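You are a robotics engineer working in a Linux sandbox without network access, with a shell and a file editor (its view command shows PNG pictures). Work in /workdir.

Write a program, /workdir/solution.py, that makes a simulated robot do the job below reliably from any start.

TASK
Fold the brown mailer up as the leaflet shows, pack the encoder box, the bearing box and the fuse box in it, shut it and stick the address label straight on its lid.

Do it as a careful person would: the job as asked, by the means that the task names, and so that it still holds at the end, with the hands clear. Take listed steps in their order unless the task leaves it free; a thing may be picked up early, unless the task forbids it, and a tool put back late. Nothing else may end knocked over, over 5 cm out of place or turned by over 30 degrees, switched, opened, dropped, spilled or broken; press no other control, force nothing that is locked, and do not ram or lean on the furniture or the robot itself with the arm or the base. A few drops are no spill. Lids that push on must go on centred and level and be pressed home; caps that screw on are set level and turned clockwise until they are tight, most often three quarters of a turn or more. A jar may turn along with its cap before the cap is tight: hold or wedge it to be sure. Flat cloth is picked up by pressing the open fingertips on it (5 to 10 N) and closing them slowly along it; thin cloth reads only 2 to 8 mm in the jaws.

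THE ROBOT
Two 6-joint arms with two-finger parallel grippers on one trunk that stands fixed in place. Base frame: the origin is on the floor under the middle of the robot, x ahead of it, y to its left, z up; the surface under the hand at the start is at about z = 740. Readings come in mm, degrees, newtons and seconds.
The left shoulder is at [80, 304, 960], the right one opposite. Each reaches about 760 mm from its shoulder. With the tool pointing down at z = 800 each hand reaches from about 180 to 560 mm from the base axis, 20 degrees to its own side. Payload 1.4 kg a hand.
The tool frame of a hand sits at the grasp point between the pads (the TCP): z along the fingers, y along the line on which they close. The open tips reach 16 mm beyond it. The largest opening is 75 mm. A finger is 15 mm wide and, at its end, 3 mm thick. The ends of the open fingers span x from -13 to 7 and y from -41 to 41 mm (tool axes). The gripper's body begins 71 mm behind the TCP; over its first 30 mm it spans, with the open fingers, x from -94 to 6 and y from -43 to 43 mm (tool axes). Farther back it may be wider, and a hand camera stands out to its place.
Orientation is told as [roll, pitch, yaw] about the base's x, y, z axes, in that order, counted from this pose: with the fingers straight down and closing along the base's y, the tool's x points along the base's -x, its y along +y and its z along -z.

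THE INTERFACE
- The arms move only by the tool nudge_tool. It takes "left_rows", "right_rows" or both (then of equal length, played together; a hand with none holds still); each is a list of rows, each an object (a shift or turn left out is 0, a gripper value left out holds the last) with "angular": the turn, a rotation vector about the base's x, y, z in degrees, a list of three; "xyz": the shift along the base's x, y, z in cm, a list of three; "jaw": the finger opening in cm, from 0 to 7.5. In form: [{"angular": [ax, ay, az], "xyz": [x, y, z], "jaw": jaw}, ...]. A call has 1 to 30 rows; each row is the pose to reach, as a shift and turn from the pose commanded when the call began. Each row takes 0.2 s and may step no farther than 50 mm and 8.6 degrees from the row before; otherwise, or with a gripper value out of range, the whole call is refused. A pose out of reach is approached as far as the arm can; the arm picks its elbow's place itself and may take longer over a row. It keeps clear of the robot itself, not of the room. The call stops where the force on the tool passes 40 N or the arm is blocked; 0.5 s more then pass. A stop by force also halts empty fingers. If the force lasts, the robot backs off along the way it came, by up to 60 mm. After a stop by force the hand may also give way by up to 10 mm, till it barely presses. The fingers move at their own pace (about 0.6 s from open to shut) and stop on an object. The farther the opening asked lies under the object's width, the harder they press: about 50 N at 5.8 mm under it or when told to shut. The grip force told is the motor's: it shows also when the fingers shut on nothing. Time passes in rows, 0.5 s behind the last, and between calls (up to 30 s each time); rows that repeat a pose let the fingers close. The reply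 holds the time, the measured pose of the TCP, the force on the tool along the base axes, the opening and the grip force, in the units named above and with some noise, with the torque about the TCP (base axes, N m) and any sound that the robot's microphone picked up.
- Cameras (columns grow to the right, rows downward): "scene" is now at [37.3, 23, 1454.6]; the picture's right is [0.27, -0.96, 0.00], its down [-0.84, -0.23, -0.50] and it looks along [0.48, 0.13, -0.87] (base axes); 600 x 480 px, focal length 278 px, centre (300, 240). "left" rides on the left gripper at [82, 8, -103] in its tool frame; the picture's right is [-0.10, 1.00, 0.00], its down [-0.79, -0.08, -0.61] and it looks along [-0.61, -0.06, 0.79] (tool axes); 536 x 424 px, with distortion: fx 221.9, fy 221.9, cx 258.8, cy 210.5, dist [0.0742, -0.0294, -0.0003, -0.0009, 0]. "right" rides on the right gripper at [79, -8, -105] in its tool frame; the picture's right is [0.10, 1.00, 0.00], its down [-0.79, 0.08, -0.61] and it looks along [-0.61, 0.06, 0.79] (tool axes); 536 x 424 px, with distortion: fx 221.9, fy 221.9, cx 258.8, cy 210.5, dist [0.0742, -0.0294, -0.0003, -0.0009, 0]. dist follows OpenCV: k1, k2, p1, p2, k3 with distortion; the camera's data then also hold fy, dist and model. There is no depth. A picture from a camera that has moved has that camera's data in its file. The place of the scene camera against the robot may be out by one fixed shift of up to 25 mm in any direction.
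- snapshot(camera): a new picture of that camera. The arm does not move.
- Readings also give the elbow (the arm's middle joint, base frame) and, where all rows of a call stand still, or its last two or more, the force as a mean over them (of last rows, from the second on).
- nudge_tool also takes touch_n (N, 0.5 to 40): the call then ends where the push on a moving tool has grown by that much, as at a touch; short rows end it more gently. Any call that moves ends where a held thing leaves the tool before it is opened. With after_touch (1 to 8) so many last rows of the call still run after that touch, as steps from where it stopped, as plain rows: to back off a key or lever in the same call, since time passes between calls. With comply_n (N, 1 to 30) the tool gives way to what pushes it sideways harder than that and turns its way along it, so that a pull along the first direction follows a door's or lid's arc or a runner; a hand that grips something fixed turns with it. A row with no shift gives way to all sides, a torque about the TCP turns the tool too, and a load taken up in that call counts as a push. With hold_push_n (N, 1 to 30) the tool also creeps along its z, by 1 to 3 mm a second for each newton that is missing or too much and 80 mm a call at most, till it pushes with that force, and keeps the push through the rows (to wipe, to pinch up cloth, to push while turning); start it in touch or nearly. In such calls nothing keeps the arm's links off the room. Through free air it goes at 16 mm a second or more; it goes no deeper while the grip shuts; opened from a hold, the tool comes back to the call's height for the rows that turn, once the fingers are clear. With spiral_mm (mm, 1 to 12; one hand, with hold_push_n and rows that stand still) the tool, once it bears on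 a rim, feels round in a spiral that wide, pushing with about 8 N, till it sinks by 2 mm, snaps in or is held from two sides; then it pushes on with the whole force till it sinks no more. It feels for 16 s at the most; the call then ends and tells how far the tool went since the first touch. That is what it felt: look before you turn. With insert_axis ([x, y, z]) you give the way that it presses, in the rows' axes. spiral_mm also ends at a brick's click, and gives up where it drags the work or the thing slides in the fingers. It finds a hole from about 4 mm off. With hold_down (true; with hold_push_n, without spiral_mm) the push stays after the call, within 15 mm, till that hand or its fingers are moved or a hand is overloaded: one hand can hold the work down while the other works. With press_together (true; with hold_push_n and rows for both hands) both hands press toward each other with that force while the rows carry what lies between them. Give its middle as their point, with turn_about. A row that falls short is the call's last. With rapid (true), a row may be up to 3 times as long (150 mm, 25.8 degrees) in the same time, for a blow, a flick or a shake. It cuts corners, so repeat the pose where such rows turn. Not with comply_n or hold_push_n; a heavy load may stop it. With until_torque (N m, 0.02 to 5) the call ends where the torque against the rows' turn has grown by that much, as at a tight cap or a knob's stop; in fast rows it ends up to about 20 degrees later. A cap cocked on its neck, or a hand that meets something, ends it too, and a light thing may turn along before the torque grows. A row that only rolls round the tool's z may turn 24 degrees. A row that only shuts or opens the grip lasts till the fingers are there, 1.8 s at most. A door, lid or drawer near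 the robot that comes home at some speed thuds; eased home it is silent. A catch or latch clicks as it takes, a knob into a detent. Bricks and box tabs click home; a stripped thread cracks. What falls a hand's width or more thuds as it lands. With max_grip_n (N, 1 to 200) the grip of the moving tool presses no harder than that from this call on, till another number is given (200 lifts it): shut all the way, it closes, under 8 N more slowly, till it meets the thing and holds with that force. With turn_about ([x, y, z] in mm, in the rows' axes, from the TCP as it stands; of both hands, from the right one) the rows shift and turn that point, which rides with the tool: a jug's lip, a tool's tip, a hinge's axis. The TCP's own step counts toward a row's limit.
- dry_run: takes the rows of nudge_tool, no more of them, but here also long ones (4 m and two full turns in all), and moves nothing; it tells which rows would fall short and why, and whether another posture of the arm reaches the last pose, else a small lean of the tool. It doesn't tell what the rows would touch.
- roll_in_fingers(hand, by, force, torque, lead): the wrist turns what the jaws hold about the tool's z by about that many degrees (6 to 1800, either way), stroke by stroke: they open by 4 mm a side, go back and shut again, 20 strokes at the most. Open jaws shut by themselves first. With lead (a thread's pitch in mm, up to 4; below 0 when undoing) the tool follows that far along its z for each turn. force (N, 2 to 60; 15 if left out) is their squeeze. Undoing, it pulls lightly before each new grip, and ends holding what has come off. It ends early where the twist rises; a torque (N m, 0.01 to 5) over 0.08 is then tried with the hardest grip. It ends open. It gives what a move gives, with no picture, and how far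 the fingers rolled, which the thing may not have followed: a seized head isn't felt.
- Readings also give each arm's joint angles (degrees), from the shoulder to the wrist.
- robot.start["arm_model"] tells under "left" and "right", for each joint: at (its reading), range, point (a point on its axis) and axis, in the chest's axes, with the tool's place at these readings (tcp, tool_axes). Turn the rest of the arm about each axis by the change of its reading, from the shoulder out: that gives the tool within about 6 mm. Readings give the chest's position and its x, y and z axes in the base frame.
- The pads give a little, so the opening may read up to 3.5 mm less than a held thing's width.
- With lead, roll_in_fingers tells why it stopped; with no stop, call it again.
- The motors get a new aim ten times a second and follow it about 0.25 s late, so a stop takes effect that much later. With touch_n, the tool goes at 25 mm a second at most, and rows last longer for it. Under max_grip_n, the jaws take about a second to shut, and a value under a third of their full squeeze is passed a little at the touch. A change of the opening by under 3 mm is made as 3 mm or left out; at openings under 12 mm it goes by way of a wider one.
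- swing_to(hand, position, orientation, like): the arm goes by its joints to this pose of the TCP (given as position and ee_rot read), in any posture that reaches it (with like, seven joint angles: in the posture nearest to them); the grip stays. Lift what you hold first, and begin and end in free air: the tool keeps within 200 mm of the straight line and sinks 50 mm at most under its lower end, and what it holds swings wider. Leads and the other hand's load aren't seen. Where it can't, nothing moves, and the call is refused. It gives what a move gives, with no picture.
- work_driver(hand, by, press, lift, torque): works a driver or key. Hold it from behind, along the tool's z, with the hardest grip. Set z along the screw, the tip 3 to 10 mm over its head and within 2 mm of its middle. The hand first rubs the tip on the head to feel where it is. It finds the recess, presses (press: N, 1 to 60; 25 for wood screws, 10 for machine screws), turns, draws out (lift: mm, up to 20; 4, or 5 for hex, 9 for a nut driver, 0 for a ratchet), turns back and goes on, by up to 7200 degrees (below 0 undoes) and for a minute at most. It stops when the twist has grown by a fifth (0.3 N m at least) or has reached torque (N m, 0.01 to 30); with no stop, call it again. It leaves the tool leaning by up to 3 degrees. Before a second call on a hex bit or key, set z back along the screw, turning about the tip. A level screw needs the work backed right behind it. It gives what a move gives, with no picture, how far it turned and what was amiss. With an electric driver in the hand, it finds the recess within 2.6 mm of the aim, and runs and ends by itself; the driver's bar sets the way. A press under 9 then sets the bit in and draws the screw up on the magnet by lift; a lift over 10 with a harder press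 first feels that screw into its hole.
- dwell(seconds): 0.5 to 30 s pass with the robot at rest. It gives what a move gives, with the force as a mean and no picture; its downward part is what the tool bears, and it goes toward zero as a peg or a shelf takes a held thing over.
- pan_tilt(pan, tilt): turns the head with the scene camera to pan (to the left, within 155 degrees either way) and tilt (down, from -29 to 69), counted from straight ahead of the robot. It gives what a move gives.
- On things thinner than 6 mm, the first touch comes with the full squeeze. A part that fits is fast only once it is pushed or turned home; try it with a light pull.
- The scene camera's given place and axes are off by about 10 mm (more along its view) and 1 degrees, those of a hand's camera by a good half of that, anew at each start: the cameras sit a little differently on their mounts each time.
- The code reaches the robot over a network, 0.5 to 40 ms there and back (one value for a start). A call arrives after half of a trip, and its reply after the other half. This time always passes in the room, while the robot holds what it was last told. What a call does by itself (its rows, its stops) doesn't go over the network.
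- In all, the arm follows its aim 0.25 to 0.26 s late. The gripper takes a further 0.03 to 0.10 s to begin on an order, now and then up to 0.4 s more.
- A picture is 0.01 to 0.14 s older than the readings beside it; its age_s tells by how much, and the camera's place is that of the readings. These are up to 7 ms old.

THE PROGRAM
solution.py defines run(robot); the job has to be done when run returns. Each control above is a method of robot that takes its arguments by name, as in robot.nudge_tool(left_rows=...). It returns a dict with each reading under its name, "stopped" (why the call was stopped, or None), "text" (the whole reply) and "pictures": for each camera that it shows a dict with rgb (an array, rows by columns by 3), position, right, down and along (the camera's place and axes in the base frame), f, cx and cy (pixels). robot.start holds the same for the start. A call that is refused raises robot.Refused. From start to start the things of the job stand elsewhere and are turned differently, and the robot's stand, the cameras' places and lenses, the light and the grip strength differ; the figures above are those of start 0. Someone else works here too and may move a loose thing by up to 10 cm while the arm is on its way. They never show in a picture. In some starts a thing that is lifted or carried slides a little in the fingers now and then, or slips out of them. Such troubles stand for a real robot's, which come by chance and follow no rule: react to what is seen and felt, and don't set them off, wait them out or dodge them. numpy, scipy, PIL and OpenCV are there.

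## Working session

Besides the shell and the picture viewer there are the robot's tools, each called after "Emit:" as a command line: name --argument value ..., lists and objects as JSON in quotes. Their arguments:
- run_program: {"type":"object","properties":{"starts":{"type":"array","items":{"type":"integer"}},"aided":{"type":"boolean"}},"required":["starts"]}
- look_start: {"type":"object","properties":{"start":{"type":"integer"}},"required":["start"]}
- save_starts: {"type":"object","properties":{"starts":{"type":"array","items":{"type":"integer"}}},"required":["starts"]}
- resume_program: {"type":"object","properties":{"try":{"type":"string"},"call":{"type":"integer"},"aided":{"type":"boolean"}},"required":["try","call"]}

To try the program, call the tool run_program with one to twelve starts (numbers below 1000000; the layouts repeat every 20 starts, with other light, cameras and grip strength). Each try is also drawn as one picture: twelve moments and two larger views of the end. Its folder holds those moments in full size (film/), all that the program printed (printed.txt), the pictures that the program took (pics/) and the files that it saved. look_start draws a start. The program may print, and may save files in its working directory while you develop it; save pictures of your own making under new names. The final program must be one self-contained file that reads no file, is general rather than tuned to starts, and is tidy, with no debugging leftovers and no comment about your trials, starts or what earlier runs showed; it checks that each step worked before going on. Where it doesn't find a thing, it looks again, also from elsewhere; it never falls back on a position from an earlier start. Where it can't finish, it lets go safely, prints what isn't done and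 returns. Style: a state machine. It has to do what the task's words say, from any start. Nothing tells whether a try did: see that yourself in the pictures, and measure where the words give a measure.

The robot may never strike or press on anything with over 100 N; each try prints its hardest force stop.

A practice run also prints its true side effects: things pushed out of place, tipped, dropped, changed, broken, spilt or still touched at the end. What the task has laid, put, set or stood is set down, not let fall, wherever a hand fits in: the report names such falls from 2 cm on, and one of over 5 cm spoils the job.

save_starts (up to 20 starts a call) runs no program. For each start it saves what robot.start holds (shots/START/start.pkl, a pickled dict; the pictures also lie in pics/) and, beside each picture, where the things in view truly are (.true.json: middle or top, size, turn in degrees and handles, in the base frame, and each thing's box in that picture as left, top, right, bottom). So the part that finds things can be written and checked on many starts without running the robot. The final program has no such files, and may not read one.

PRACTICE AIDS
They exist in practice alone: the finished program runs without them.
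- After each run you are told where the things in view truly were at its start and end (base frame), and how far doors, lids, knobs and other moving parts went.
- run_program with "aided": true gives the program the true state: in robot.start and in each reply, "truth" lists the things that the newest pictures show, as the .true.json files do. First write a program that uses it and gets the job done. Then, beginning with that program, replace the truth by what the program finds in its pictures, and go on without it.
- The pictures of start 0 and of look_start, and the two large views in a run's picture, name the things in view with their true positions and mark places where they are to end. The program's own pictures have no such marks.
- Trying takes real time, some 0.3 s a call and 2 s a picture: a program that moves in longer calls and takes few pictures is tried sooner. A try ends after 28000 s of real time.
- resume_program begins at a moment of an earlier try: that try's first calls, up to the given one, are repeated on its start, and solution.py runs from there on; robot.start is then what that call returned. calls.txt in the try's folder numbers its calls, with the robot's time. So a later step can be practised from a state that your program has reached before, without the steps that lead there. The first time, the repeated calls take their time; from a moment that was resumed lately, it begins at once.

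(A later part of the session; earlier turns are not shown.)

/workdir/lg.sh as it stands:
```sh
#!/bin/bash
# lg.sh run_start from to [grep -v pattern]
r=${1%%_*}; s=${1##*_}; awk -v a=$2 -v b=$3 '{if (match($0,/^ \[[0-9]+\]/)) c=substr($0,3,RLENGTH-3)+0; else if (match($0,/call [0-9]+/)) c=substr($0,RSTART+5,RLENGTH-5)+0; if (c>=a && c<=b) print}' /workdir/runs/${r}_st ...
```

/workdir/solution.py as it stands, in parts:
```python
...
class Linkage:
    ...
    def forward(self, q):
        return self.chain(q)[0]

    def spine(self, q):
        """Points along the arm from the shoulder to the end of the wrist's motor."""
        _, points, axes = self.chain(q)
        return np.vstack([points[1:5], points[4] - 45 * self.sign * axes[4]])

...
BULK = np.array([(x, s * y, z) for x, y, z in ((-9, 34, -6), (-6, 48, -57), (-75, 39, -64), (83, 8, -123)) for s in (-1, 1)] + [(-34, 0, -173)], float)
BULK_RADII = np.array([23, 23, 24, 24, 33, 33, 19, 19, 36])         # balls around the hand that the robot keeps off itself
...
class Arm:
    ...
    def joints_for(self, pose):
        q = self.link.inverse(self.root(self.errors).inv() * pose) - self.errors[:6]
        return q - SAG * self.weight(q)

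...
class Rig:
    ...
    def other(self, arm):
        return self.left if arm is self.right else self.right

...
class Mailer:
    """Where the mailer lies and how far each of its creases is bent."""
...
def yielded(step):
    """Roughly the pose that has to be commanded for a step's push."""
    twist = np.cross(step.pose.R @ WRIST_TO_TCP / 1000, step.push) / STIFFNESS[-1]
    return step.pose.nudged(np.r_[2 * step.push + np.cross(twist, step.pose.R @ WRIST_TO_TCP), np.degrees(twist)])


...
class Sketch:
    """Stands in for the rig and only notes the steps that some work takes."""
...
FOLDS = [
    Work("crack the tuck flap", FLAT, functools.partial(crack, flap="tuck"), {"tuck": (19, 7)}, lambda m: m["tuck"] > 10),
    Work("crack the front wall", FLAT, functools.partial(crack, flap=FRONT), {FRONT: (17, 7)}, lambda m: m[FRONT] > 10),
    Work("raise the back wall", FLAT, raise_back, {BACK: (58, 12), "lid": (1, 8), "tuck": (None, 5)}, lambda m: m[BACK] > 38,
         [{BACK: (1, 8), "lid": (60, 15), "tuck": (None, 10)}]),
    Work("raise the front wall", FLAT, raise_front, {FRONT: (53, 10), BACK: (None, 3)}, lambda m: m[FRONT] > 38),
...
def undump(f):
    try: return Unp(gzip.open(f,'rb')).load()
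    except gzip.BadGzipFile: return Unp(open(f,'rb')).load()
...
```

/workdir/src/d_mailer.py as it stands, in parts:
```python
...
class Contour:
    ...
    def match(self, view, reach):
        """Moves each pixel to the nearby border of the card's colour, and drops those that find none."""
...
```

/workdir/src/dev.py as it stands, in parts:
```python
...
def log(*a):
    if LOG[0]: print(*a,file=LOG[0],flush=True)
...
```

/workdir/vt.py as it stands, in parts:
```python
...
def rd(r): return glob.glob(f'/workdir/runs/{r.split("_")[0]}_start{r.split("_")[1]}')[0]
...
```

```bash
cd /workdir && grep '== fold12\|== pack0\|== shut' runs/158_start19/log.txt | cut -c1-120; c=$(grep -m1 '== shut' runs/158_start19/log.txt | sed -E 's/.*call ([0-9]+).*/\1/'); W=170 ./lg.sh 158_19 $c $((c+32)) | sed 's/M\[[^]]*\]//'
```

```text
== fold12 bend the tuck flap call 604 t=1154 real=2447 M[403.  51. -55.] F=89 B=89 Lid=-34 T=15 Lo=90 Lt=90 Li=90 Lfe=89
== fold12 bend the tuck flap call 628 t=1194 real=2528 M[412.  57. -52.] F=90 B=89 Lid=-50 T=55 Lo=90 Lt=90 Li=90 Lfe=89
== pack0  call 628 t=1194 real=2528 M[412.  57. -52.] F=90 B=89 Lid=-50 T=55 Lo=90 Lt=90 Li=90 Lfe=89 Lbe=89 Lw=94 Ro=90
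== shut  call 699 t=1318 real=2730 M[388.  65. -50.] F=89 B=89 Lid=-48 T=54 Lo=90 Lt=90 Li=90 Lfe=89 Lbe=89 Lw=85 Ro=90 
== shut  call 734 t=1369 real=2816 M[401.  72. -48.] F=91 B=91 Lid=45 T=49 Lo=90 Lt=90 Li=89 Lfe=89 Lbe=89 Lw=89 Ro=90 R
== shut  call 766 t=1415 real=2890 M[398.  69. -47.] F=91 B=91 Lid=49 T=52 Lo=90 Lt=90 Li=89 Lfe=89 Lbe=89 Lw=89 Ro=90 R
== shut  call 798 t=1461 real=2968 M[395.  65. -48.] F=91 B=91 Lid=49 T=52 Lo=90 Lt=90 Li=89 Lfe=89 Lbe=89 Lw=89 Ro=90 R
 [699] SEE 3v 1032/1067 d[-1.9 -0.1 0.2] Lid=-50/-48 Lw=92/85! Rw=93/91
 box 698_left fuse box (array([388.2, 60.1, -49.6]), 775) ([390.0, 64.0, 783.0], -50.0, 0)
== shut call 699 t=1318 real=2730  F=89 B=89 Lid=-48 T=54 Lo=90 Lt=90 Li=90 Lfe=89 Lbe=89 Lw=85 Ro=90 Rt=91 Ri=89 Rfe=89 Rbe=89 Rw=91
 [706] GLANCE True d[-2.3 -0.2 0.3]
 [708] shut: l[2,151,157] e[2,-3,0] w70.2 
 [709] shut: l[-1,102,160] e[-1,-3,-1] w70.2  B=90 Lid=-26 T=66 |l f-:T0
 [710] shut: l[-1,62,152] e[-1,-7,0] w70.2  Lid=-9 T=81 |l f-:T0
 [711] shut: l[-1,48,139] e[-1,-5,2] w70.5  Lid=-2 T=100 |l f-:T1
 [712] shut: l[-2,46,131] e[-2,-3,2] w65.1  Lid=1 T=117 |l f-:T-0
 [713] shut: l[-1,24,143] e[-1,-9,9] w38.1  Lid=8 T=104 |l f-:T0 f+:Lid1
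 [714] shut: l[-1,1,131] e[-1,-13,4] w38.1  Lid=27 Lw=87 |l f-:T-0 f+:Lid0
 [715] shut: l[-1,-19,114] e[3,-8,3] w38.1  Lid=47 T=98 Lw=88 |l f-:T-0 f+:Lid1
 [716] shut: l[0,-27,103] e[4,-9,3] w38.1  Lid=57 T=97 |l f-:T1 f+:Lid0
 [717] shut: l[0,-34,90] e[5,-9,2] w38.1  F=91 Lid=67 T=94 |l f-:T1 f+:Lid1
 [718] shut: l[-2,-40,89] e[3,1,1] w50.5  Lid=68 T=69 |l f-:T-0 f+:Lid0
 [719] shut: l[-5,-44,87] e[1,5,-1] w62.6  Lid=72 T=63 |l f+:Lid0
 [720] shut: l[-5,-49,87] e[0,8,0] w74.5  Lid=76 |l f+:Lid0
 [721] shut: l[-5,-52,79] e[0,7,1] w74.5  Lid=84 T=61 |l f+:Lid-0
 [722] shut: l[-5,-52,78] e[0,7,5] w74.5  Lid=86 T=52 |l f+:Lid-0
 [723] shut: l[-4,-52,78] e[1,7,4] w74.5  T=48 |l f+:Lid-0
 [724] rise: l[-1,-54,135] e[4,5,2] w74.5  Lid=45 T=49 |l f+:Lid1 f+:T2
 [729] SEE 3v 1006/1089 d[-2.4 -0.7 0.3] T=56/49! Lw=92/89 Rw=93/91
!! TROUBLE shut the lid is not shut
```

```bash
cd /workdir && cat > shuts.py <<'E'
import re,sys,glob
for f in sorted(sum([glob.glob(f'runs/{r}_start*/log.txt') for r in sys.argv[1:]],[])):
    st={}; cur=[]
    for ln in open(f):
        if 'SEE' not in ln:
            for k,v in re.findall(r'(?<![/\w])(Lid|T)=(-?\d+)(?![/\d])',ln): st[k]=int(v)
        m=re.match(r' \[(\d+)\] shut: l\[(\S+)\] e\[(-?\d+),(-?\d+),(-?\d+)\]',ln)
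        if m: cur.append(f"{st['Lid']}/{st['T']}({m[4]},{m[5]})")
        if cur and 'rise:' in ln: print(f.split('/')[1],cur[0].split('(')[0],*cur[3:11],'->',st['Lid']); cur=[]
E
python3 shuts.py 156 158; W=170 ./lg.sh 158_9 690 714 | sed 's/M\[[^]]*\]//' | grep -v 'let_go\|resync' | cut -c1-150
```

```text
156_start0 -56/65 -11/111(1,-1) -8/123(4,-1) -5/123(-3,1) 13/121(-4,3) 34/121(-5,4) 47/121(-6,4) 58/121(-4,4) 54/111(8,5) -> 92
156_start3 -55/63 -13/113(4,-2) -8/125(3,-1) -3/123(-1,3) 15/122(-2,4) 36/122(-4,4) 48/122(-4,4) 59/120(-4,3) 56/111(6,5) -> 91
156_start4 -53/62 -11/112(2,-1) -6/126(2,-3) -4/123(-2,1) 14/122(-3,2) 35/122(-7,2) 48/122(-6,3) 59/122(-5,3) 54/111(6,6) -> 92
156_start5 -56/64 -12/113(2,-2) -8/126(3,-2) -3/120(-3,3) 16/120(-4,3) 36/120(-4,4) 49/118(-3,3) 60/118(-2,4) 57/110(7,5) -> 92
158_start19 -48/54 -2/100(-5,2) 1/117(-3,2) 8/104(-9,9) 27/104(-13,4) 47/98(-8,3) 57/97(-9,3) 67/94(-9,2) 68/69(1,1) -> 45
158_start19 47/49 45/49(6,-12) 45/49(9,-14) 45/49(-2,0) 45/49(-1,1) 64/49(-1,1) 75/49(-1,3) 86/49(-1,4) 86/49(4,0) -> 49
158_start19 49/52 49/52(5,-12) 49/52(8,-16) 49/52(-2,1) 49/52(-3,-1) 66/52(-3,-1) 76/52(-3,2) 86/52(-2,5) 86/50(5,0) -> 49
158_start19 49/52 49/52(4,-14) 49/52(6,-13) 49/52(-3,-1) 49/52(-3,0) 66/52(-4,-1) 76/52(-3,2) 86/52(-1,4) 86/50(4,0) -> 49
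158_start9 -52/62 -10/108(1,1) -4/124(0,-1) -4/124(-2,1) 13/124(-4,4) 34/124(-2,5) 46/118(-6,5) 57/118(-3,5) 52/111(10,8) -> 92
 [692] GLANCE True d[-7.3 0 -359.6]
 [694] press<set_walls: r[-30,19,1] e[0,1,4] F[2,1,14] |r f-:floor-0
 [696] set_walls: l[-28,87,45] e[2,3,6]  B=55 Lid=16 |l f-:B0 f-:Lid0 body:Lid-4 body:T1
 [697] set_walls: l[-30,61,52] e[0,5,-1]  B=78 Lid=5 Lt=90 Li=89 Ri=90 |l f-:B-1 f+:B1
 [698] set_walls: l[-30,60,49] e[0,9,-4] |l f-:B-1 f+:B2
 [700] reach<set_walls: r[-33,-125,53] e[0,-7,-1]  Rbe=89
 [701] set_walls: r[-35,-88,34] e[-2,-4,1] |r f+:F-3
 [702] set_walls: r[-33,-61,48] e[-3,-5,-3]  t4 F=70 Rfe=89 |r f-:F-3 f+:F-6
 [703] set_walls: l[-30,63,48] e[0,6,-5] r[-32,-54,50] e[-2,-6,-3]  t4 F=78 Lt=89 Li=90 |r f-:F-2 f+:F-4
 [704] set_walls: l[-28,106,53] e[2,-1,0] r[-30,-96,53] e[0,-2,0]  Lt=87 Li=92 |l 
 [705] reach<watch: l[-74,139,264] e[-4,-1,2]  Ri=92
 [709] SEE 3v 886/935 d[-6.9 2.3 -0.2] F=79/78 Lt=90/87 Li=90/92 Rt=90/87 Ri=90/92
!! TROUBLE fold8 failed to set the walls upright
 [714] SEE 3v 894/955 d[-6.3 0.2 -0.1] Lt=90/87 Li=90/92 Rt=90/87 Ri=90/92
== fold8 set the walls upright call 714 t=1369 real=2761  F=78 B=78 Lid=5 T=14 Lo=90 Lt=87 Li=92 Lfe=89 Lbe=89 Ro=88 Rt=87 Ri=92 Rfe=89 Rbe=89
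 ROUTE right penalty [0] ends [20 -8]
```

```bash
cd /workdir && cat > t32.py <<'E'
from vt import *
import solution as S
class Sk(Sketch):
    def play(s,paths,settle=0,**o):
        Sketch.play(s,paths); s.pairs=getattr(s,'pairs',[])
        for arm,steps in paths.items():
            o=s.other(arm)
            if o.steps:
                for i,st in enumerate(steps):
                    ot=paths[o][min(i,len(paths[o])-1)] if o in paths else o.steps[-1]
                    s.pairs.append((st,ot) if arm.side=='left' else (ot,st))
def balls(arm,pose):
    q=arm.joints_for(pose); sp=arm.link.spine(q); p=arm.link.forward(q)
    links=np.vstack([np.linspace(a,b,n) for a,b,n in zip(sp[1:],sp[2:],(6,3,2))])
    return np.vstack([p(BULK),links]),np.r_[BULK_RADII,np.full(len(links),40)]
def gap(rig,act,m):
    sk=Sk(act,m); best=(999,)
    for k,(l,r) in enumerate(sk.pairs):
        (a,ra),(b,rb)=balls(rig.left,yielded(l)),balls(rig.right,yielded(r)); g=cdist(a,b)-ra[:,None]-rb
        i,j=np.unravel_index(g.argmin(),g.shape); best=min(best,(round(g.min()),k,len(sk.pairs),int(i),int(j)))
    return best
if __name__=='__main__':
  for r in ('158_16','158_19','158_9','156_0','156_3','156_4','156_5','156_7'):
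    d=rd(r); out=[]
    for n in (4,5,6,7,8,9,10,11,12):
        f=sorted(glob.glob(f'{d}/ck_*_fold{n+1}.pkl')+glob.glob(f'{d}/ck_*_pack0.pkl')*(n==12),key=lambda f:int(f.split('/')[-1].split('_')[1]))
        f0=sorted(glob.glob(f'{d}/ck_*_fold{n}.pkl'),key=lambda f:int(f.split('/')[-1].split('_')[1]))
        if not f0: continue
        j0=undump(f0[0])[0]; j1=undump(f[0])[0] if f and n<12 else j0
        out.append((n,)+gap(j0.rig,FOLDS[n].act,Mailer(j1.rig.mailer.place,j0.rig.mailer.angles)))
    print(r,' '.join(f'{o[0]}:{o[1]}'+(f'({o[2]}/{o[3]},{o[4]}-{o[5]})' if o[1]<45 else '') for o in out))
E
python3 t32.py
```

```text
158_16 4:57 5:49 6:75 7:6(52/123,4-5) 8:-25(18/47,0-3) 9:3(30/43,5-0) 10:-11(29/43,1-4) 11:4(4/32,4-14) 12:-11(25/41,4-19)
158_19 4:63 5:49 6:75 7:7(51/123,4-5) 8:-21(17/47,0-3) 9:-5(29/43,5-0) 10:-6(29/43,1-4) 11:6(4/32,4-16) 12:-1(26/41,4-19)
158_9 4:64 5:49 6:80 7:8(51/123,4-5) 8:-21(19/47,0-1) 9:-9(29/43,5-0) 10:-4(30/43,1-4) 11:2(4/32,0-4) 12:4(28/41,4-19)
156_0 4:54 5:47 6:75 7:6(51/123,2-3) 8:-26(17/47,0-3) 9:-14(29/43,5-0) 10:-1(30/43,1-4) 11:-4(4/32,4-16) 12:4(28/40,4-19)
156_3 4:59 5:52 6:82 7:12(51/123,4-5) 8:-16(19/47,0-1) 9:-5(28/43,5-0) 10:-3(30/43,1-4) 11:-8(4/32,0-4) 12:7(29/41,4-19)
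156_4 4:51 5:44(54/120,2-5) 6:79 7:4(51/123,2-3) 8:-23(19/47,0-1) 9:-18(26/43,5-0) 10:3(31/43,1-4) 11:-18(4/32,0-4) 12:14(29/41,4-19)
156_5 4:65 5:54 6:84 7:14(51/123,2-3) 8:-19(17/47,0-3) 9:-5(29/43,5-0) 10:-1(29/43,1-4) 11:1(4/32,0-4) 12:4(28/41,4-19)
156_7 4:62 5:55 6:82 7:13(51/123,2-3) 8:-21(17/47,0-3) 9:-7(29/43,5-0) 10:1(29/43,1-4) 11:1(4/32,0-4) 12:2(28/40,4-19)
```

```bash
cd /workdir; wc -l src/*.py; cat exp.py; cat src/i_job.py
```

```text
   216 src/a_geom.py
   327 src/b_motion.py
   108 src/c_camera.py
   187 src/d_mailer.py
   157 src/dev.py
   147 src/e_fit.py
   581 src/f_work.py
   212 src/g_scene.py
   325 src/h_plan.py
   545 src/i_job.py
  2805 total
Job.MOST_TRIES=4

# ------------------------------------------------------------------- the job

class Work:
    """A piece of work on the mailer: the place that suits it, how it is done, how it leaves the creases, and its test.

    An outcome gives (angle, spread) for each crease that changes; mishaps are the outcomes of its known failures."""

    def __init__(self, name, home, act, outcome=(), done=None, mishaps=()):
        self.name, self.home, self.act, self.done = name, np.array(home, float), act, done
        self.outcome, self.mishaps = dict(outcome), mishaps

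    def after(self, mailer, outcome=None):
        outcome = self.outcome if outcome is None else outcome
        return mailer.bent({name: angle for name, (angle, _) in outcome.items() if angle is not None})


def side_works(s):
    name, home = SIDES[s > 0], (405, 85, 90 * s)
    ears = lambda angle, spread: {("ear", s, e): (angle, spread) for e in (-1, 1)}
    chain = lambda *angles: {(part, s): each for part, each in zip(("outer", "top", "inner"), angles)}
    walls = {FRONT: (None, 5), BACK: (None, 5)}
    return [
        Work(f"turn the {name} ears in", home, functools.partial(prepare_side, s=s), {**ears(53, 14), ("inner", s): (14, 6), **walls},
             lambda m: min(m["ear", s, -1], m["ear", s, 1]) >= EAR_TURNED and m["inner", s] >= CRACKED),
        Work(f"roll the {name} side in", home, functools.partial(roll_side, s=s), {**chain((88, 3), (86, 2), (94, 2)), **ears(88, 1), **walls},
             lambda m: m.locked(s),
             [{**chain((48, 14), (top, 16), (inner, 16)), **ears(58, 8), **walls} for top, inner in ((85, 25), (45, 50), (10, 20))])]


FLAT, OPEN = (375, 55, 0), (375, 50, -50)
SQUARE = {(part, s): (90, 0) for part in ("outer", "top", "inner") for s in (-1, 1)}
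FOLDS = [
    Work("crack the tuck flap", FLAT, functools.partial(crack, flap="tuck"), {"tuck": (19, 7)}, lambda m: m["tuck"] > 10),
    Work("crack the front wall", FLAT, functools.partial(crack, flap=FRONT), {FRONT: (17, 7)}, lambda m: m[FRONT] > 10),
    Work("raise the back wall", FLAT, raise_back, {BACK: (58, 12), "lid": (1, 8), "tuck": (None, 5)}, lambda m: m[BACK] > 38,
         [{BACK: (1, 8), "lid": (60, 15), "tuck": (None, 10)}]),
    Work("raise the front wall", FLAT, raise_front, {FRONT: (53, 10), BACK: (None, 3)}, lambda m: m[FRONT] > 38),
    *side_works(-1), *side_works(1),
    Work("set the walls upright", FLAT, set_walls, {FRONT: (87, 6), BACK: (90, 5), "lid": (2, 4), **SQUARE},
         lambda m: m[BACK] > 85 and m[FRONT] > 74),
    *[Work(f"fold the {SIDES[s > 0]} wing", (380, 55, -87), functools.partial(fold_wing, s=s),
           {("wing", s): (92, 7), "lid": (0, 7), FRONT: (90, 3)}, lambda m, s=s: m["wing", s] > 85) for s in (1, -1)],
    Work("open the lid", OPEN, open_lid, {"lid": (-38, 10), "tuck": (None, 6)}, lambda m: m["lid"] < -25),
    Work("bend the tuck flap", OPEN, bend_tuck, {"lid": (-57, 7), "tuck": (64, 9)}, lambda m: m["lid"] < -45 and m["tuck"] > 52)]
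SHUT = {"lid": (91, 3), "tuck": (88, 1), ("wing", -1): (89, 1), ("wing", 1): (89, 1)}
WORK_ZONE = np.array([380.0, 85.0])
PACK_LEANS = (18, 15, 22, 26, 30)
CALIBRATION_VIEWS = [(0, 0, 0, 290), (-45, 0, -25, 230), (-100, 15, 0, 290), (-90, -30, -15, 200), (-20, -35, 0, 230),
                     (30, 0, -15, 260), (0, -10, 10, 190)]          # yaw, two tilts and the distance

STATES = ("survey", "calibrate", "clear", "centre", "fold", "pack", "shut", "peel", "stick", "smooth")


class Job:
    """A state machine: each state does one thing, checks it and returns the next state."""

    MOST_TRIES = 8

    def __init__(self, robot):
        self.rig = Rig(robot)
        self.troubles = Trouble, robot.Refused, ValueError, IndexError, cv2.error
        self.state, self.fold_number, self.tries = "survey", 0, collections.Counter()
        self.sightings, self.views, self.packed, self.handled = [], [], [], set()
        self.unsure = self.taken_at = self.label_hand = None

    def run(self):
        while self.state != "done":
            step = self.state, self.fold_number, len(self.packed)
            self.rig.attempt = self.tries[step]
            self.tries[step] += 1
            if self.tries[step] > self.MOST_TRIES:
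                return self.give_up()
            try:
                self.state = getattr(self, self.state)()
            except self.troubles as trouble:
                print(f"{self.state}: {trouble}")
                self.recover()
        with contextlib.suppress(*self.troubles):
            self.park()
        print("The mailer is folded, packed, shut and labelled.")

    # ---- states

    def survey(self):
        rig = self.rig
        rig.play({arm: line(arm.goal, parked(arm), jaw=75) for arm in rig.arms.values()})
        rig.take(rig.robot.pan_tilt(pan=0, tilt=(60, 52, 68)[self.tries["survey", 0, 0] % 3 - 1]))
        view = rig.overview()
        rig.white = view.table_colour(np.array([440, 0, TABLE]), (130, 450))
        view.balance(rig.white)
        blank = find_blank(view)
        if not blank:
            raise Trouble("the mailer is not to be seen")
        rig.mailer = Fit([view], blank, doubts(8, 4)).mailer
        self.map_table(view)
        return "calibrate"

    def calibrate(self):
        self.sight_blank()
        self.map_table(self.rig.overview())
        return "clear"

    def clear(self):
        """Puts the boxes that lie in the way, or badly for packing, aside."""
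        for name in sorted(GOODS, key=lambda name: np.linalg.norm(self.find_box(name).place[:2] - WORK_ZONE), reverse=True):
            self.put_aside(name)
        return "centre"

    def centre(self):
        """Brings the blank into the arms' best reach and calibrates them once more there."""
        before = self.rig.mailer.place
        self.bring(FOLDS)
        if np.abs(self.rig.mailer.place - before).max() > 20:
            self.sight_blank()
        return "fold"

    def fold(self):
        work = FOLDS[self.fold_number]
        if not work.done(self.rig.mailer):
            self.perform(FOLDS[self.fold_number:])
        if not work.done(self.rig.mailer):
            raise Trouble(f"failed to {work.name}")
        self.fold_number += 1
        return "fold" if self.fold_number < len(FOLDS) else "pack"

    def pack(self):
        rig, name = self.rig, list(GOODS)[len(self.packed)]
        level = sum(GOODS[other][2] for other in self.packed)
        if name in rig.table.boxes or not self.lies_inside(name, level):
            self.put_in(name, level)
        self.packed.append(name)
        return "pack" if len(self.packed) < len(GOODS) else "shut"

    def put_in(self, name, level):
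        rig = self.rig
        work = lambda grip: Work("pack", OPEN, functools.partial(pack, grip=grip, width=GOODS[name][1], level=level))
        self.bring([work(box_grip(PACK_LEANS[0], 8)), self.closing()], REGRIP * (4 if level else 2))
        grips = [box_grip(lean, 8) for lean in PACK_LEANS]
        grips = [grip for grip in grips if work_cost(rig, work(grip).act, rig.mailer, rig.mailer.place[None])[0] < HOPELESS]
        if not self.box_poses(self.flat_box(name), grips):
            self.put_aside(name)
        grip = self.pick(name, grips)
        self.observe([rig.mailer], [rig.right])
        work(grip).act(rig, rig.mailer)
        self.watch({"lid": 3, "tuck": 2, ("wing", -1): 3, ("wing", 1): 3})
        if not self.lies_inside(name, level):
            raise Trouble(f"the {name} is not in the mailer")

    def shut(self):
        for s in (-1, 1):
            if self.rig.mailer["wing", s] > 96.5:
                self.perform([Work("ease the wing", OPEN, functools.partial(ease_wing, s=s), {("wing", s): (89, 6)})])
        self.bring([self.closing()])
        self.perform([Work("shut the lid", OPEN, shut, SHUT, mishaps=[{"lid": (43, 15), "tuck": (57, 15)}])], False)
        if self.rig.mailer["lid"] < 84:
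            raise Trouble("the lid is not shut")
        return "peel"

    def peel(self):
        self.watch(arms=())
        self.label_hand = self.label_side()
        take_label(self.rig, self.sight_label(self.label_hand), self.label_hand)
        return "stick"

    def stick(self):
        """Sees how the label sits in the fingers and lays it on the lid."""
        rig, side = self.rig, self.label_hand
        if not len(rig.right.load):
            return "smooth"
        self.observe([rig.mailer], [])
        rig.reach(rig.right, over_lid(rig.mailer, side), settle=1)
        held = rig.right.pose * held_label(side)
        rig.reach(rig.left, vantage(rig, rig.left, held.p, facing(rig.mailer.place[2] - 50, 0), 230), 75, settle=2)
        seen = find_label_near(rig.look(rig.left), held)
        if not seen and self.tries["stick", self.fold_number, len(self.packed)] % 2:
            raise Trouble("the label is not seen in the fingers")
        if not seen and find_label(rig.overview()):
            rig.right.load = np.zeros((0, 3))
            return "peel"
        rig.go(rig.left, rig.left.goal.shifted(-50 * rig.left.goal.R[:, 2]))
        lay_label(rig, rig.mailer, side, held_label(side) * (seen or held).inv() * rig.right.pose)
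        return "smooth"

    def smooth(self):
        rig = self.rig
        self.watch()
        middle = rig.mailer.pose * Pose([*LABEL_AT, LID_TOP])
        seen = [pose for view in self.views if (pose := find_label_near(view, middle))]
        if not seen:
            raise Trouble("the label is not on the lid")
        self.park(rig.right)
        smooth_label(rig, rig.mailer, rig.mailer.pose.inv()(np.mean([pose.p for pose in seen], 0))[:2])
        return "done"

    # ---- seeing

    def map_table(self, view):
        boxes = {name: box for name in GOODS if (box := find_box(view, name))}
        label = find_label(view)
        if not label:
            raise Trouble("the label is not to be seen")
        self.rig.table = Table(view, self.rig.mailer, label, boxes)

    def sight_blank(self):
        """Calibrates the arms and the scene camera by views of the flat blank."""
        rig, views = self.rig, []
        self.park()
        blank = self.fitted([rig.overview()], [rig.mailer], {}).mailer
        for arm in rig.arms.values():
            s, own = -arm.link.sign, []
            for yaw, roll, pitch, distance in CALIBRATION_VIEWS:
                axes = turn([roll * s, pitch, 0]) @ turn(Z * s * yaw) @ FINGERS_DOWN
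                rig.reach(arm, vantage(rig, arm, blank.pose([0, 30, 0]), axes, distance), 75, settle=2)
                own.append(rig.look(arm))
            self.park(arm)
            if not self.sightings:
                arm.white = np.median([view.table_colour(blank.pose.p, (250, 250)) for view in own], 0)
                for view in own:
                    view.balance(arm.white)
            views += [(arm, view) for view in own]
        overview = rig.overview()
        rig.mailer = self.fitted([overview], [blank], {}).mailer
        if np.abs(rig.mailer.place - blank.place).max() > 4:
            raise Trouble("the mailer was moved meanwhile")
        for doubt in ((12, 4), (4, 1))[bool(self.sightings):]:
            fresh = []
            for arm, view in views:
                view.pose, view.doubt = arm.camera(view.joints, arm.errors), np.repeat(doubt, 3).astype(float)
                fresh.append(Sighting(arm, view, blank))
            fresh = [sighting for sighting in fresh if sighting.sound]
            if min(sum(sighting.arm is arm for sighting in fresh) for arm in rig.arms.values()) < 3:
                raise Trouble("the hands' cameras see too little of the blank")
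            blank = calibrate(list(rig.arms.values()), self.sightings + fresh)
        self.sightings += fresh
        overview.doubt = np.repeat((6, 0.4) if rig.head else (15, 1.0), 3)
        rig.mailer, rig.head = blank, Fit([overview], blank, doubts()).views[0].pose

    def fitted(self, views, guesses, spreads, shift=3.0):
        """The best fit from some guesses; if none suits the pictures, from farther afield."""
        for widen in (1, 12):
            far = min(shift * widen, 45)
            fits = [Fit(views, guess, doubts(far, far / 2.8, bent_creases(guess) | spreads)) for guess in guesses]
            fit = max(fits, key=lambda fit: fit.merit)
            if fit.agreeing > 0.7 * fit.expected:
                return fit
        if fit.agreeing < 0.5 * fit.expected:
            raise Trouble("the mailer does not look as it should")
        return fit

    def observe(self, guesses, arms, spreads=(), shift=3.0):
        """Finds the mailer anew, and the loose boxes too."""
        rig = self.rig
        overview = rig.overview()
        self.views = [rig.look(arm) for arm in arms] + [overview]
        rig.mailer = self.fitted(self.views, guesses, dict(spreads), shift).mailer
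        boxes = {name: find_box(overview, name, Block(box.size, box.place)) or box for name, box in rig.table.boxes.items()}
        rig.table.update(rig.table.label, boxes)

    def still_there(self, arm):
        """Tells by a glance from where a hand is whether the mailer lies as it was last seen."""
        rig = self.rig
        fit = Fit([rig.look(arm), rig.overview()], rig.mailer, doubts(3, 1.2, bent_creases(rig.mailer)))
        if fit.agreeing > 0.65 * fit.expected and np.abs(fit.mailer.place - rig.mailer.place).max() < 7:
            rig.mailer = fit.mailer
        return rig.mailer is fit.mailer

    def watch(self, spreads=(), guesses=None, shift=3.0, arms=None):
        """Takes the free hands to where they see the mailer from either side, and observes it."""
        rig = self.rig
        guesses = guesses or [rig.mailer]
        arms = [arm for arm in rig.arms.values() if not len(arm.load)] if arms is None else arms
        middle = guesses[0].locate(CORNERS, CORNER_PANEL).mean(0)
        for arm in sorted(arms, key=lambda arm: arm.goal.p[2]):
            rig.reach(arm, vantage(rig, arm, middle, facing(63 * arm.link.sign, 27), 380), settle=1)
            if arm.stopped:
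                rig.resync(arm)
        self.observe(guesses, arms, spreads, shift)

    def search(self, arm, finder, centres):
        """Looks for a thing with the scene camera, then with a hand's from place to place."""
        rig = self.rig
        self.park()
        if found := finder(rig.overview()):
            return found
        for centre in centres:
            heading = np.degrees(np.arctan2(*(centre - arm.link.root[:2])[::-1]))
            rig.reach(arm, vantage(rig, arm, np.r_[centre, TABLE], facing(heading, 5), 300), settle=2)
            if found := finder(rig.look(arm)):
                return found
        raise Trouble("a thing is nowhere to be seen")

    def find_box(self, name, anew=False):
        table = self.rig.table
        if anew or name not in table.boxes:
            centres = np.array([(x, y) for y in (300, 100, 480) for x in (270, 450, 600)], float)
            finder = lambda view: find_box(view, name, None, table if name in self.handled else None)
            table.update(table.label, table.boxes | {name: self.search(self.rig.left, finder, centres)})
        return table.boxes[name]

    def flat_box(self, name, anew=False):
        """A box, laid flat first if it has tumbled."""
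        rig, box = self.rig, self.find_box(name, anew)
        for _ in range(3):
            if box.flat:
                return box
            heading = np.degrees(np.arctan2(*(box.pose.p - rig.left.link.root)[1::-1]))
            axes = turn(28 * box.pose.R[:, 0]) @ facing(heading, 5)
            rig.reach(rig.left, vantage(rig, rig.left, box.pose.p, axes, 240), 75, settle=2)
            box = find_box(rig.look(rig.left), name, Block(box.size, box.place), rig.table) or box
            if not box.flat:
                topple_box(rig, Block(box.size, box.place))
                box = self.find_box(name, True)
        raise Trouble(f"the {name} does not lie flat")

    def find_label(self):
        table = self.rig.table
        centres = np.array([(x, y) for y in (-300, -480, -130) for x in (350, 550)], float)
        table.update(self.search(self.rig.right, find_label, centres), table.boxes)
        return table.label

    def sight_label(self, side):
        """The label as the right hand sees it from close by, at the height at which it feels the feeder's top."""
        rig, arm = self.rig, self.rig.right
        for _ in range(3):
            label = self.find_label()
            pose = label.pose * label_grip(40, side)
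            rig.reach(arm, pose.shifted(-70 * pose.R[:, 2]), 60, settle=2)
            view = rig.look(arm)
            seen = find_label(view)
            if seen and np.linalg.norm((seen.pose.p - label.pose.p)[:2]) < 25:
                spots = [seen.pose([43 * s, 20, 0]) for s in (-1, 1)]
                level = feel_level(rig, arm, max(spots, key=lambda spot: arm.spare(Pose(spot, pose.R) * Pose(-TIP))), pose.R)
                return Block(LABEL, (*view.on_level(view.project(seen.pose.p), level)[:2], seen.place[2]), level)
        raise Trouble("the label is not where it was seen")

    def lies_inside(self, name, level):
        rig = self.rig
        stack = rig.mailer.pose(STACK + Z * level)
        expected = Block(GOODS[name], (*stack[:2], rig.mailer.place[2]), stack[2])
        inside = lambda box: box and (np.abs(rig.mailer.pose.inv()(box.pose.p)[:2]) < (60, 38)).all()
        if any(inside(find_box(view, name, expected)) for view in self.views):
            return True
        rig.reach(rig.left, vantage(rig, rig.left, stack, facing(rig.mailer.place[2], -5), 260), settle=2)
        return inside(find_box(rig.look(rig.left), name, expected, rig.table))

    # ---- moving things

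    def park(self, *arms):
        for arm in arms or self.rig.arms.values():
            if np.linalg.norm(arm.goal.p - parked(arm).p) > 30:
                self.rig.reach(arm, parked(arm))

    def place_cost(self, works, places):
        """How badly places suit the first work, and a little how they suit those that could follow there."""
        rig, first, mailer = self.rig, works[0], self.rig.mailer
        off = places - first.home
        near = np.abs(wrap(off[:, 2])) < 36
        cost = np.where(near, 1.5 * np.linalg.norm(off[:, :2], axis=1) + 10 * np.abs(wrap(off[:, 2])), 10 * HOPELESS)
        for work in works:
            if abs(work.home[2] - first.home[2]) > 10:
                break
            more = work_cost(rig, work.act, mailer, places[near])
            mailer = work.after(mailer)
            more += shape_cost(rig.table, mailer, places[near])
            cost[near] += more if work is first else np.minimum(more, 4 * REGRIP)
        return cost

    def bring(self, works, bearable=2 * REGRIP):
        """Moves the mailer, grip by grip, to where the works go well."""
        rig = self.rig
        for _ in range(12):
            mailer = rig.mailer
            here = (self.place_cost(works, mailer.place[None]) + shape_cost(rig.table, mailer, mailer.place[None]))[0]
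            if here < bearable:
                return
            cost, grip, places = way_to(rig, mailer, self.place_cost(works, PLACES))
            if isinstance(grip, WallGrip) and here > cost + REGRIP / 2:
                self.park(rig.other(grip.arm))
            place = grip.slide(mailer, places) if grip and here > cost + REGRIP / 2 else None
            if place is None:
                if here >= HOPELESS:
                    raise Trouble(f"there is no place to {works[0].name}")
                return
            rig.mailer = Mailer(place, mailer.angles)
            self.watch({FRONT: 6, BACK: 5} if mailer[FRONT] > 32 else {}, shift=10)
        raise Trouble("the mailer does not come into place")

    def perform(self, works, move=True):
        """Does the first of some works where it goes well, and sees how it came out."""
        rig, work = self.rig, works[0]
        if move:
            self.bring(works)
        sketch, before = Sketch(work.act, rig.mailer), rig.mailer
        side, pose, jaw = sketch.first
        arm = rig.arms[side]
        if not getattr(sketch, rig.other(arm).side).steps:
            self.park(rig.other(arm))
        rig.reach(arm, pose, jaw, settle=1)
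        if not self.still_there(arm):
            self.watch(shift=12)
            if np.abs(rig.mailer.place - before.place).max() > 12:
                raise Trouble("the mailer has been moved")
        before, outcomes = rig.mailer, [work.outcome, *work.mishaps]
        guesses = [work.after(before, outcome) for outcome in outcomes] + [before]
        spreads = {name: spread for outcome in outcomes[::-1] for name, (_, spread) in outcome.items()}
        self.unsure = guesses, spreads
        work.act(rig, before)
        rig.mailer = guesses[0]
        self.watch(spreads, guesses, 6)
        self.unsure = None

    def box_poses(self, box, grips, spare=3.5):
        """The grips by which the left hand can lift a box, each with the tool's pose; those over other things come last."""
        arm, ends = self.rig.left, (box.pose, box.pose * Pose(R=turn(Z * 180)))
        poses = [(grip, end * grip) for grip in grips for end in ends]
        poses = [(grip, pose) for grip, pose in poses if min(arm.spare(pose), arm.spare(pose.shifted(60 * Z))) > spare]
        return sorted(poses, key=lambda each: self.rig.table.clutter[cell_of(each[1](HAND))].min() < 0)

    def pick(self, name, grips):
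        """Lifts a box, after a close look at it, by the first of some grips that can; returns the grip."""
        rig, arm = self.rig, self.rig.left
        for _ in range(4):
            box = self.flat_box(name)
            if not (poses := self.box_poses(box, grips)):
                break
            grip, pose = poses[0]
            rig.reach(arm, pose.shifted(60 * Z), 75, settle=2)
            seen = find_box(rig.look(arm), name, Block(box.size, box.place), rig.table if name in self.handled else None)
            if not seen:
                self.find_box(name, True)
                continue
            others = {other: each for other, each in rig.table.boxes.items() if other != name}
            rig.table.update(rig.table.label, others | {name: seen})
            if seen.flat and np.linalg.norm(seen.pose.p - box.pose.p) < 15 and (poses := self.box_poses(seen, [grip], 2)):
                rig.table.update(rig.table.label, others)
                self.handled.add(name)
                self.taken_at = min((each for _, each in poses), key=lambda each: np.linalg.norm(each.minus(pose)))
                take_box(rig, seen, self.taken_at)
                return grip
        raise Trouble(f"the {name} cannot be taken")

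    def spot_for(self, name, grip):
        """The best place for a box to wait that a grip reaches, and by how much it beats the box's own."""
        rig, box, table = self.rig, self.find_box(name), self.rig.table
        spots = np.mgrid[250:640:15, 150:620:15].reshape(2, -1).T.astype(float)
        radial = np.degrees(np.arctan2(*(spots - rig.left.link.root[:2]).T[::-1]))
        places = np.vstack([box.place, box.place + [0, 0, 180], np.c_[spots, radial]])
        rim = placed(places, np.mgrid[-1:1:3j, -1:1:3j, 0:1].reshape(3, -1).T * (box.size + [0, 30, 0]) / 2 + Z * TABLE)
        boxes = table.boxes
        table.update(table.label, {other: each for other, each in boxes.items() if other != name})
        room = table.clearance(rim).min(1)
        table.update(table.label, boxes)
        off_card = cdist(places[:, :2], rig.mailer.locate(SKIN, SKIN_PANEL)[:, :2]).min(1) - 60
        spare = lambda grip: reach_left(rig.left, [grip.shifted(Z * (TABLE + up)) for up in (0, 60)], places)
        crowding = lambda grip: shortfall(least(lambda points: table.clutter[cell_of(points)], places, grip(HAND)), 20)
        packing = box_grip(PACK_LEANS[0], 8)
        cost = (np.maximum(410 - np.linalg.norm(places[:, :2] - WORK_ZONE, axis=1), 0) + 50 * np.minimum(crowding(packing), 3)
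                + 300 * (shortfall(spare(packing) - 3, 6) + shortfall(table.support(rim).min(1), 20)))
        cost[2:] += (40 + 300 * (shortfall(room, 20) + shortfall(off_card, 20) + crowding(grip)) + HOPELESS * (spare(grip) < 4))[2:]
        return places[2 + cost[2:].argmin()], cost[:2].min() - cost[2:].min()

    def put_aside(self, name):
        """Moves a box to a better place to wait, if there is one."""
        rig = self.rig
        grips = [box_grip(lean, 5) for lean in (10, 20, 0, -10, 30, -20, 38, -30, -38, 45)]
        for attempt in range(3):
            if poses := self.box_poses(self.flat_box(name, attempt > 0), grips):
                break
            pull_box(rig, self.find_box(name))
        else:
            raise Trouble(f"the {name} is out of reach")
        place, gain = self.spot_for(name, poses[0][0])
        if gain > 0:
            spot = Block(GOODS[name], place)
            grip = self.pick(name, [grip for grip in grips if self.box_poses(spot, [grip])])
            pose = self.box_poses(spot, [grip])[0][1]
            rig.reach(rig.left, pose.shifted(45 * Z))
            leave_box(rig, pose.shifted(-3 * Z), spot.size[1], 22, 55)
            rig.table.update(rig.table.label, rig.table.boxes | {name: spot})

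    def label_side(self):
        """The side of the right hand's camera with which it can both take and lay the label."""
        rig = self.rig

        def cost(side):
            pose = rig.table.label.pose * label_grip(40, side)
            spare = min(rig.right.margin(pose), rig.right.margin(pose.shifted(-70 * pose.R[:, 2])))
            laying = functools.partial(lay_label, camera_side=side)
            return work_cost(rig, laying, rig.mailer, rig.mailer.place[None])[0] + 4000 * shortfall(spare, 7)

        return min((-1, 1), key=cost)

    def closing(self):
        """All that is done once the mailer is shut and can no longer be moved."""
        side = self.label_side()

        def act(rig, mailer):
            shut(rig, mailer)
            lay_label(rig, mailer, side)
            smooth_label(rig, mailer)

        return Work("shut and label it", OPEN, act)

    # ---- when things go wrong

    def free_hands(self):
        """Lets go of the mailer and draws the hands back from it; a box in the hand goes back to where it lay."""
        rig, left = self.rig, self.rig.left
        if left.width < 30:
            left.load = np.zeros((0, 3))
        for arm in rig.arms.values():
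            pose = arm.pose
            if pose.p[2] < TABLE + 190:
                width = None if len(arm.load) else min(arm.width + 20 * (arm.width > 0.3), 75)
                back = [Step(pose, width)] * 2 + line(pose, pose.shifted(45 * Z - 25 * pose.R[:, 2]), mm=12)
                for steps in (back, [Step(pose.shifted(25 * (X + Z)), width)] * 2):
                    with contextlib.suppress(*self.troubles):
                        rig.play({arm: steps}, **({} if len(arm.load) else {"max_grip_n": 200}))
                        break
        if len(left.load):
            rig.reach(left, self.taken_at.shifted(40 * Z))
            leave_box(rig, self.taken_at, left.width, 20, 55)

    def recover(self):
        """Frees the hands and finds the mailer again."""
        if self.rig.head:
            guesses, spreads = self.unsure or ([self.rig.mailer], {})
            with contextlib.suppress(*self.troubles):
                self.free_hands()
                self.watch(spreads, guesses, 12)
                self.unsure = None

    def give_up(self):
        """Leaves the hands clear and tells what is left to do."""
        with contextlib.suppress(*self.troubles):
            self.free_hands()
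            self.park()
        left = [work.name for work in FOLDS[self.fold_number:]] + [f"pack the {name}" for name in GOODS if name not in self.packed]
        left += ["shut the lid"] * (STATES.index(self.state) <= STATES.index("shut")) + ["stick the label on"]
        print(f"Gave up in the state '{self.state}'. Not done: {', '.join(left)}.")


def run(robot):
    Job(robot).run()
```

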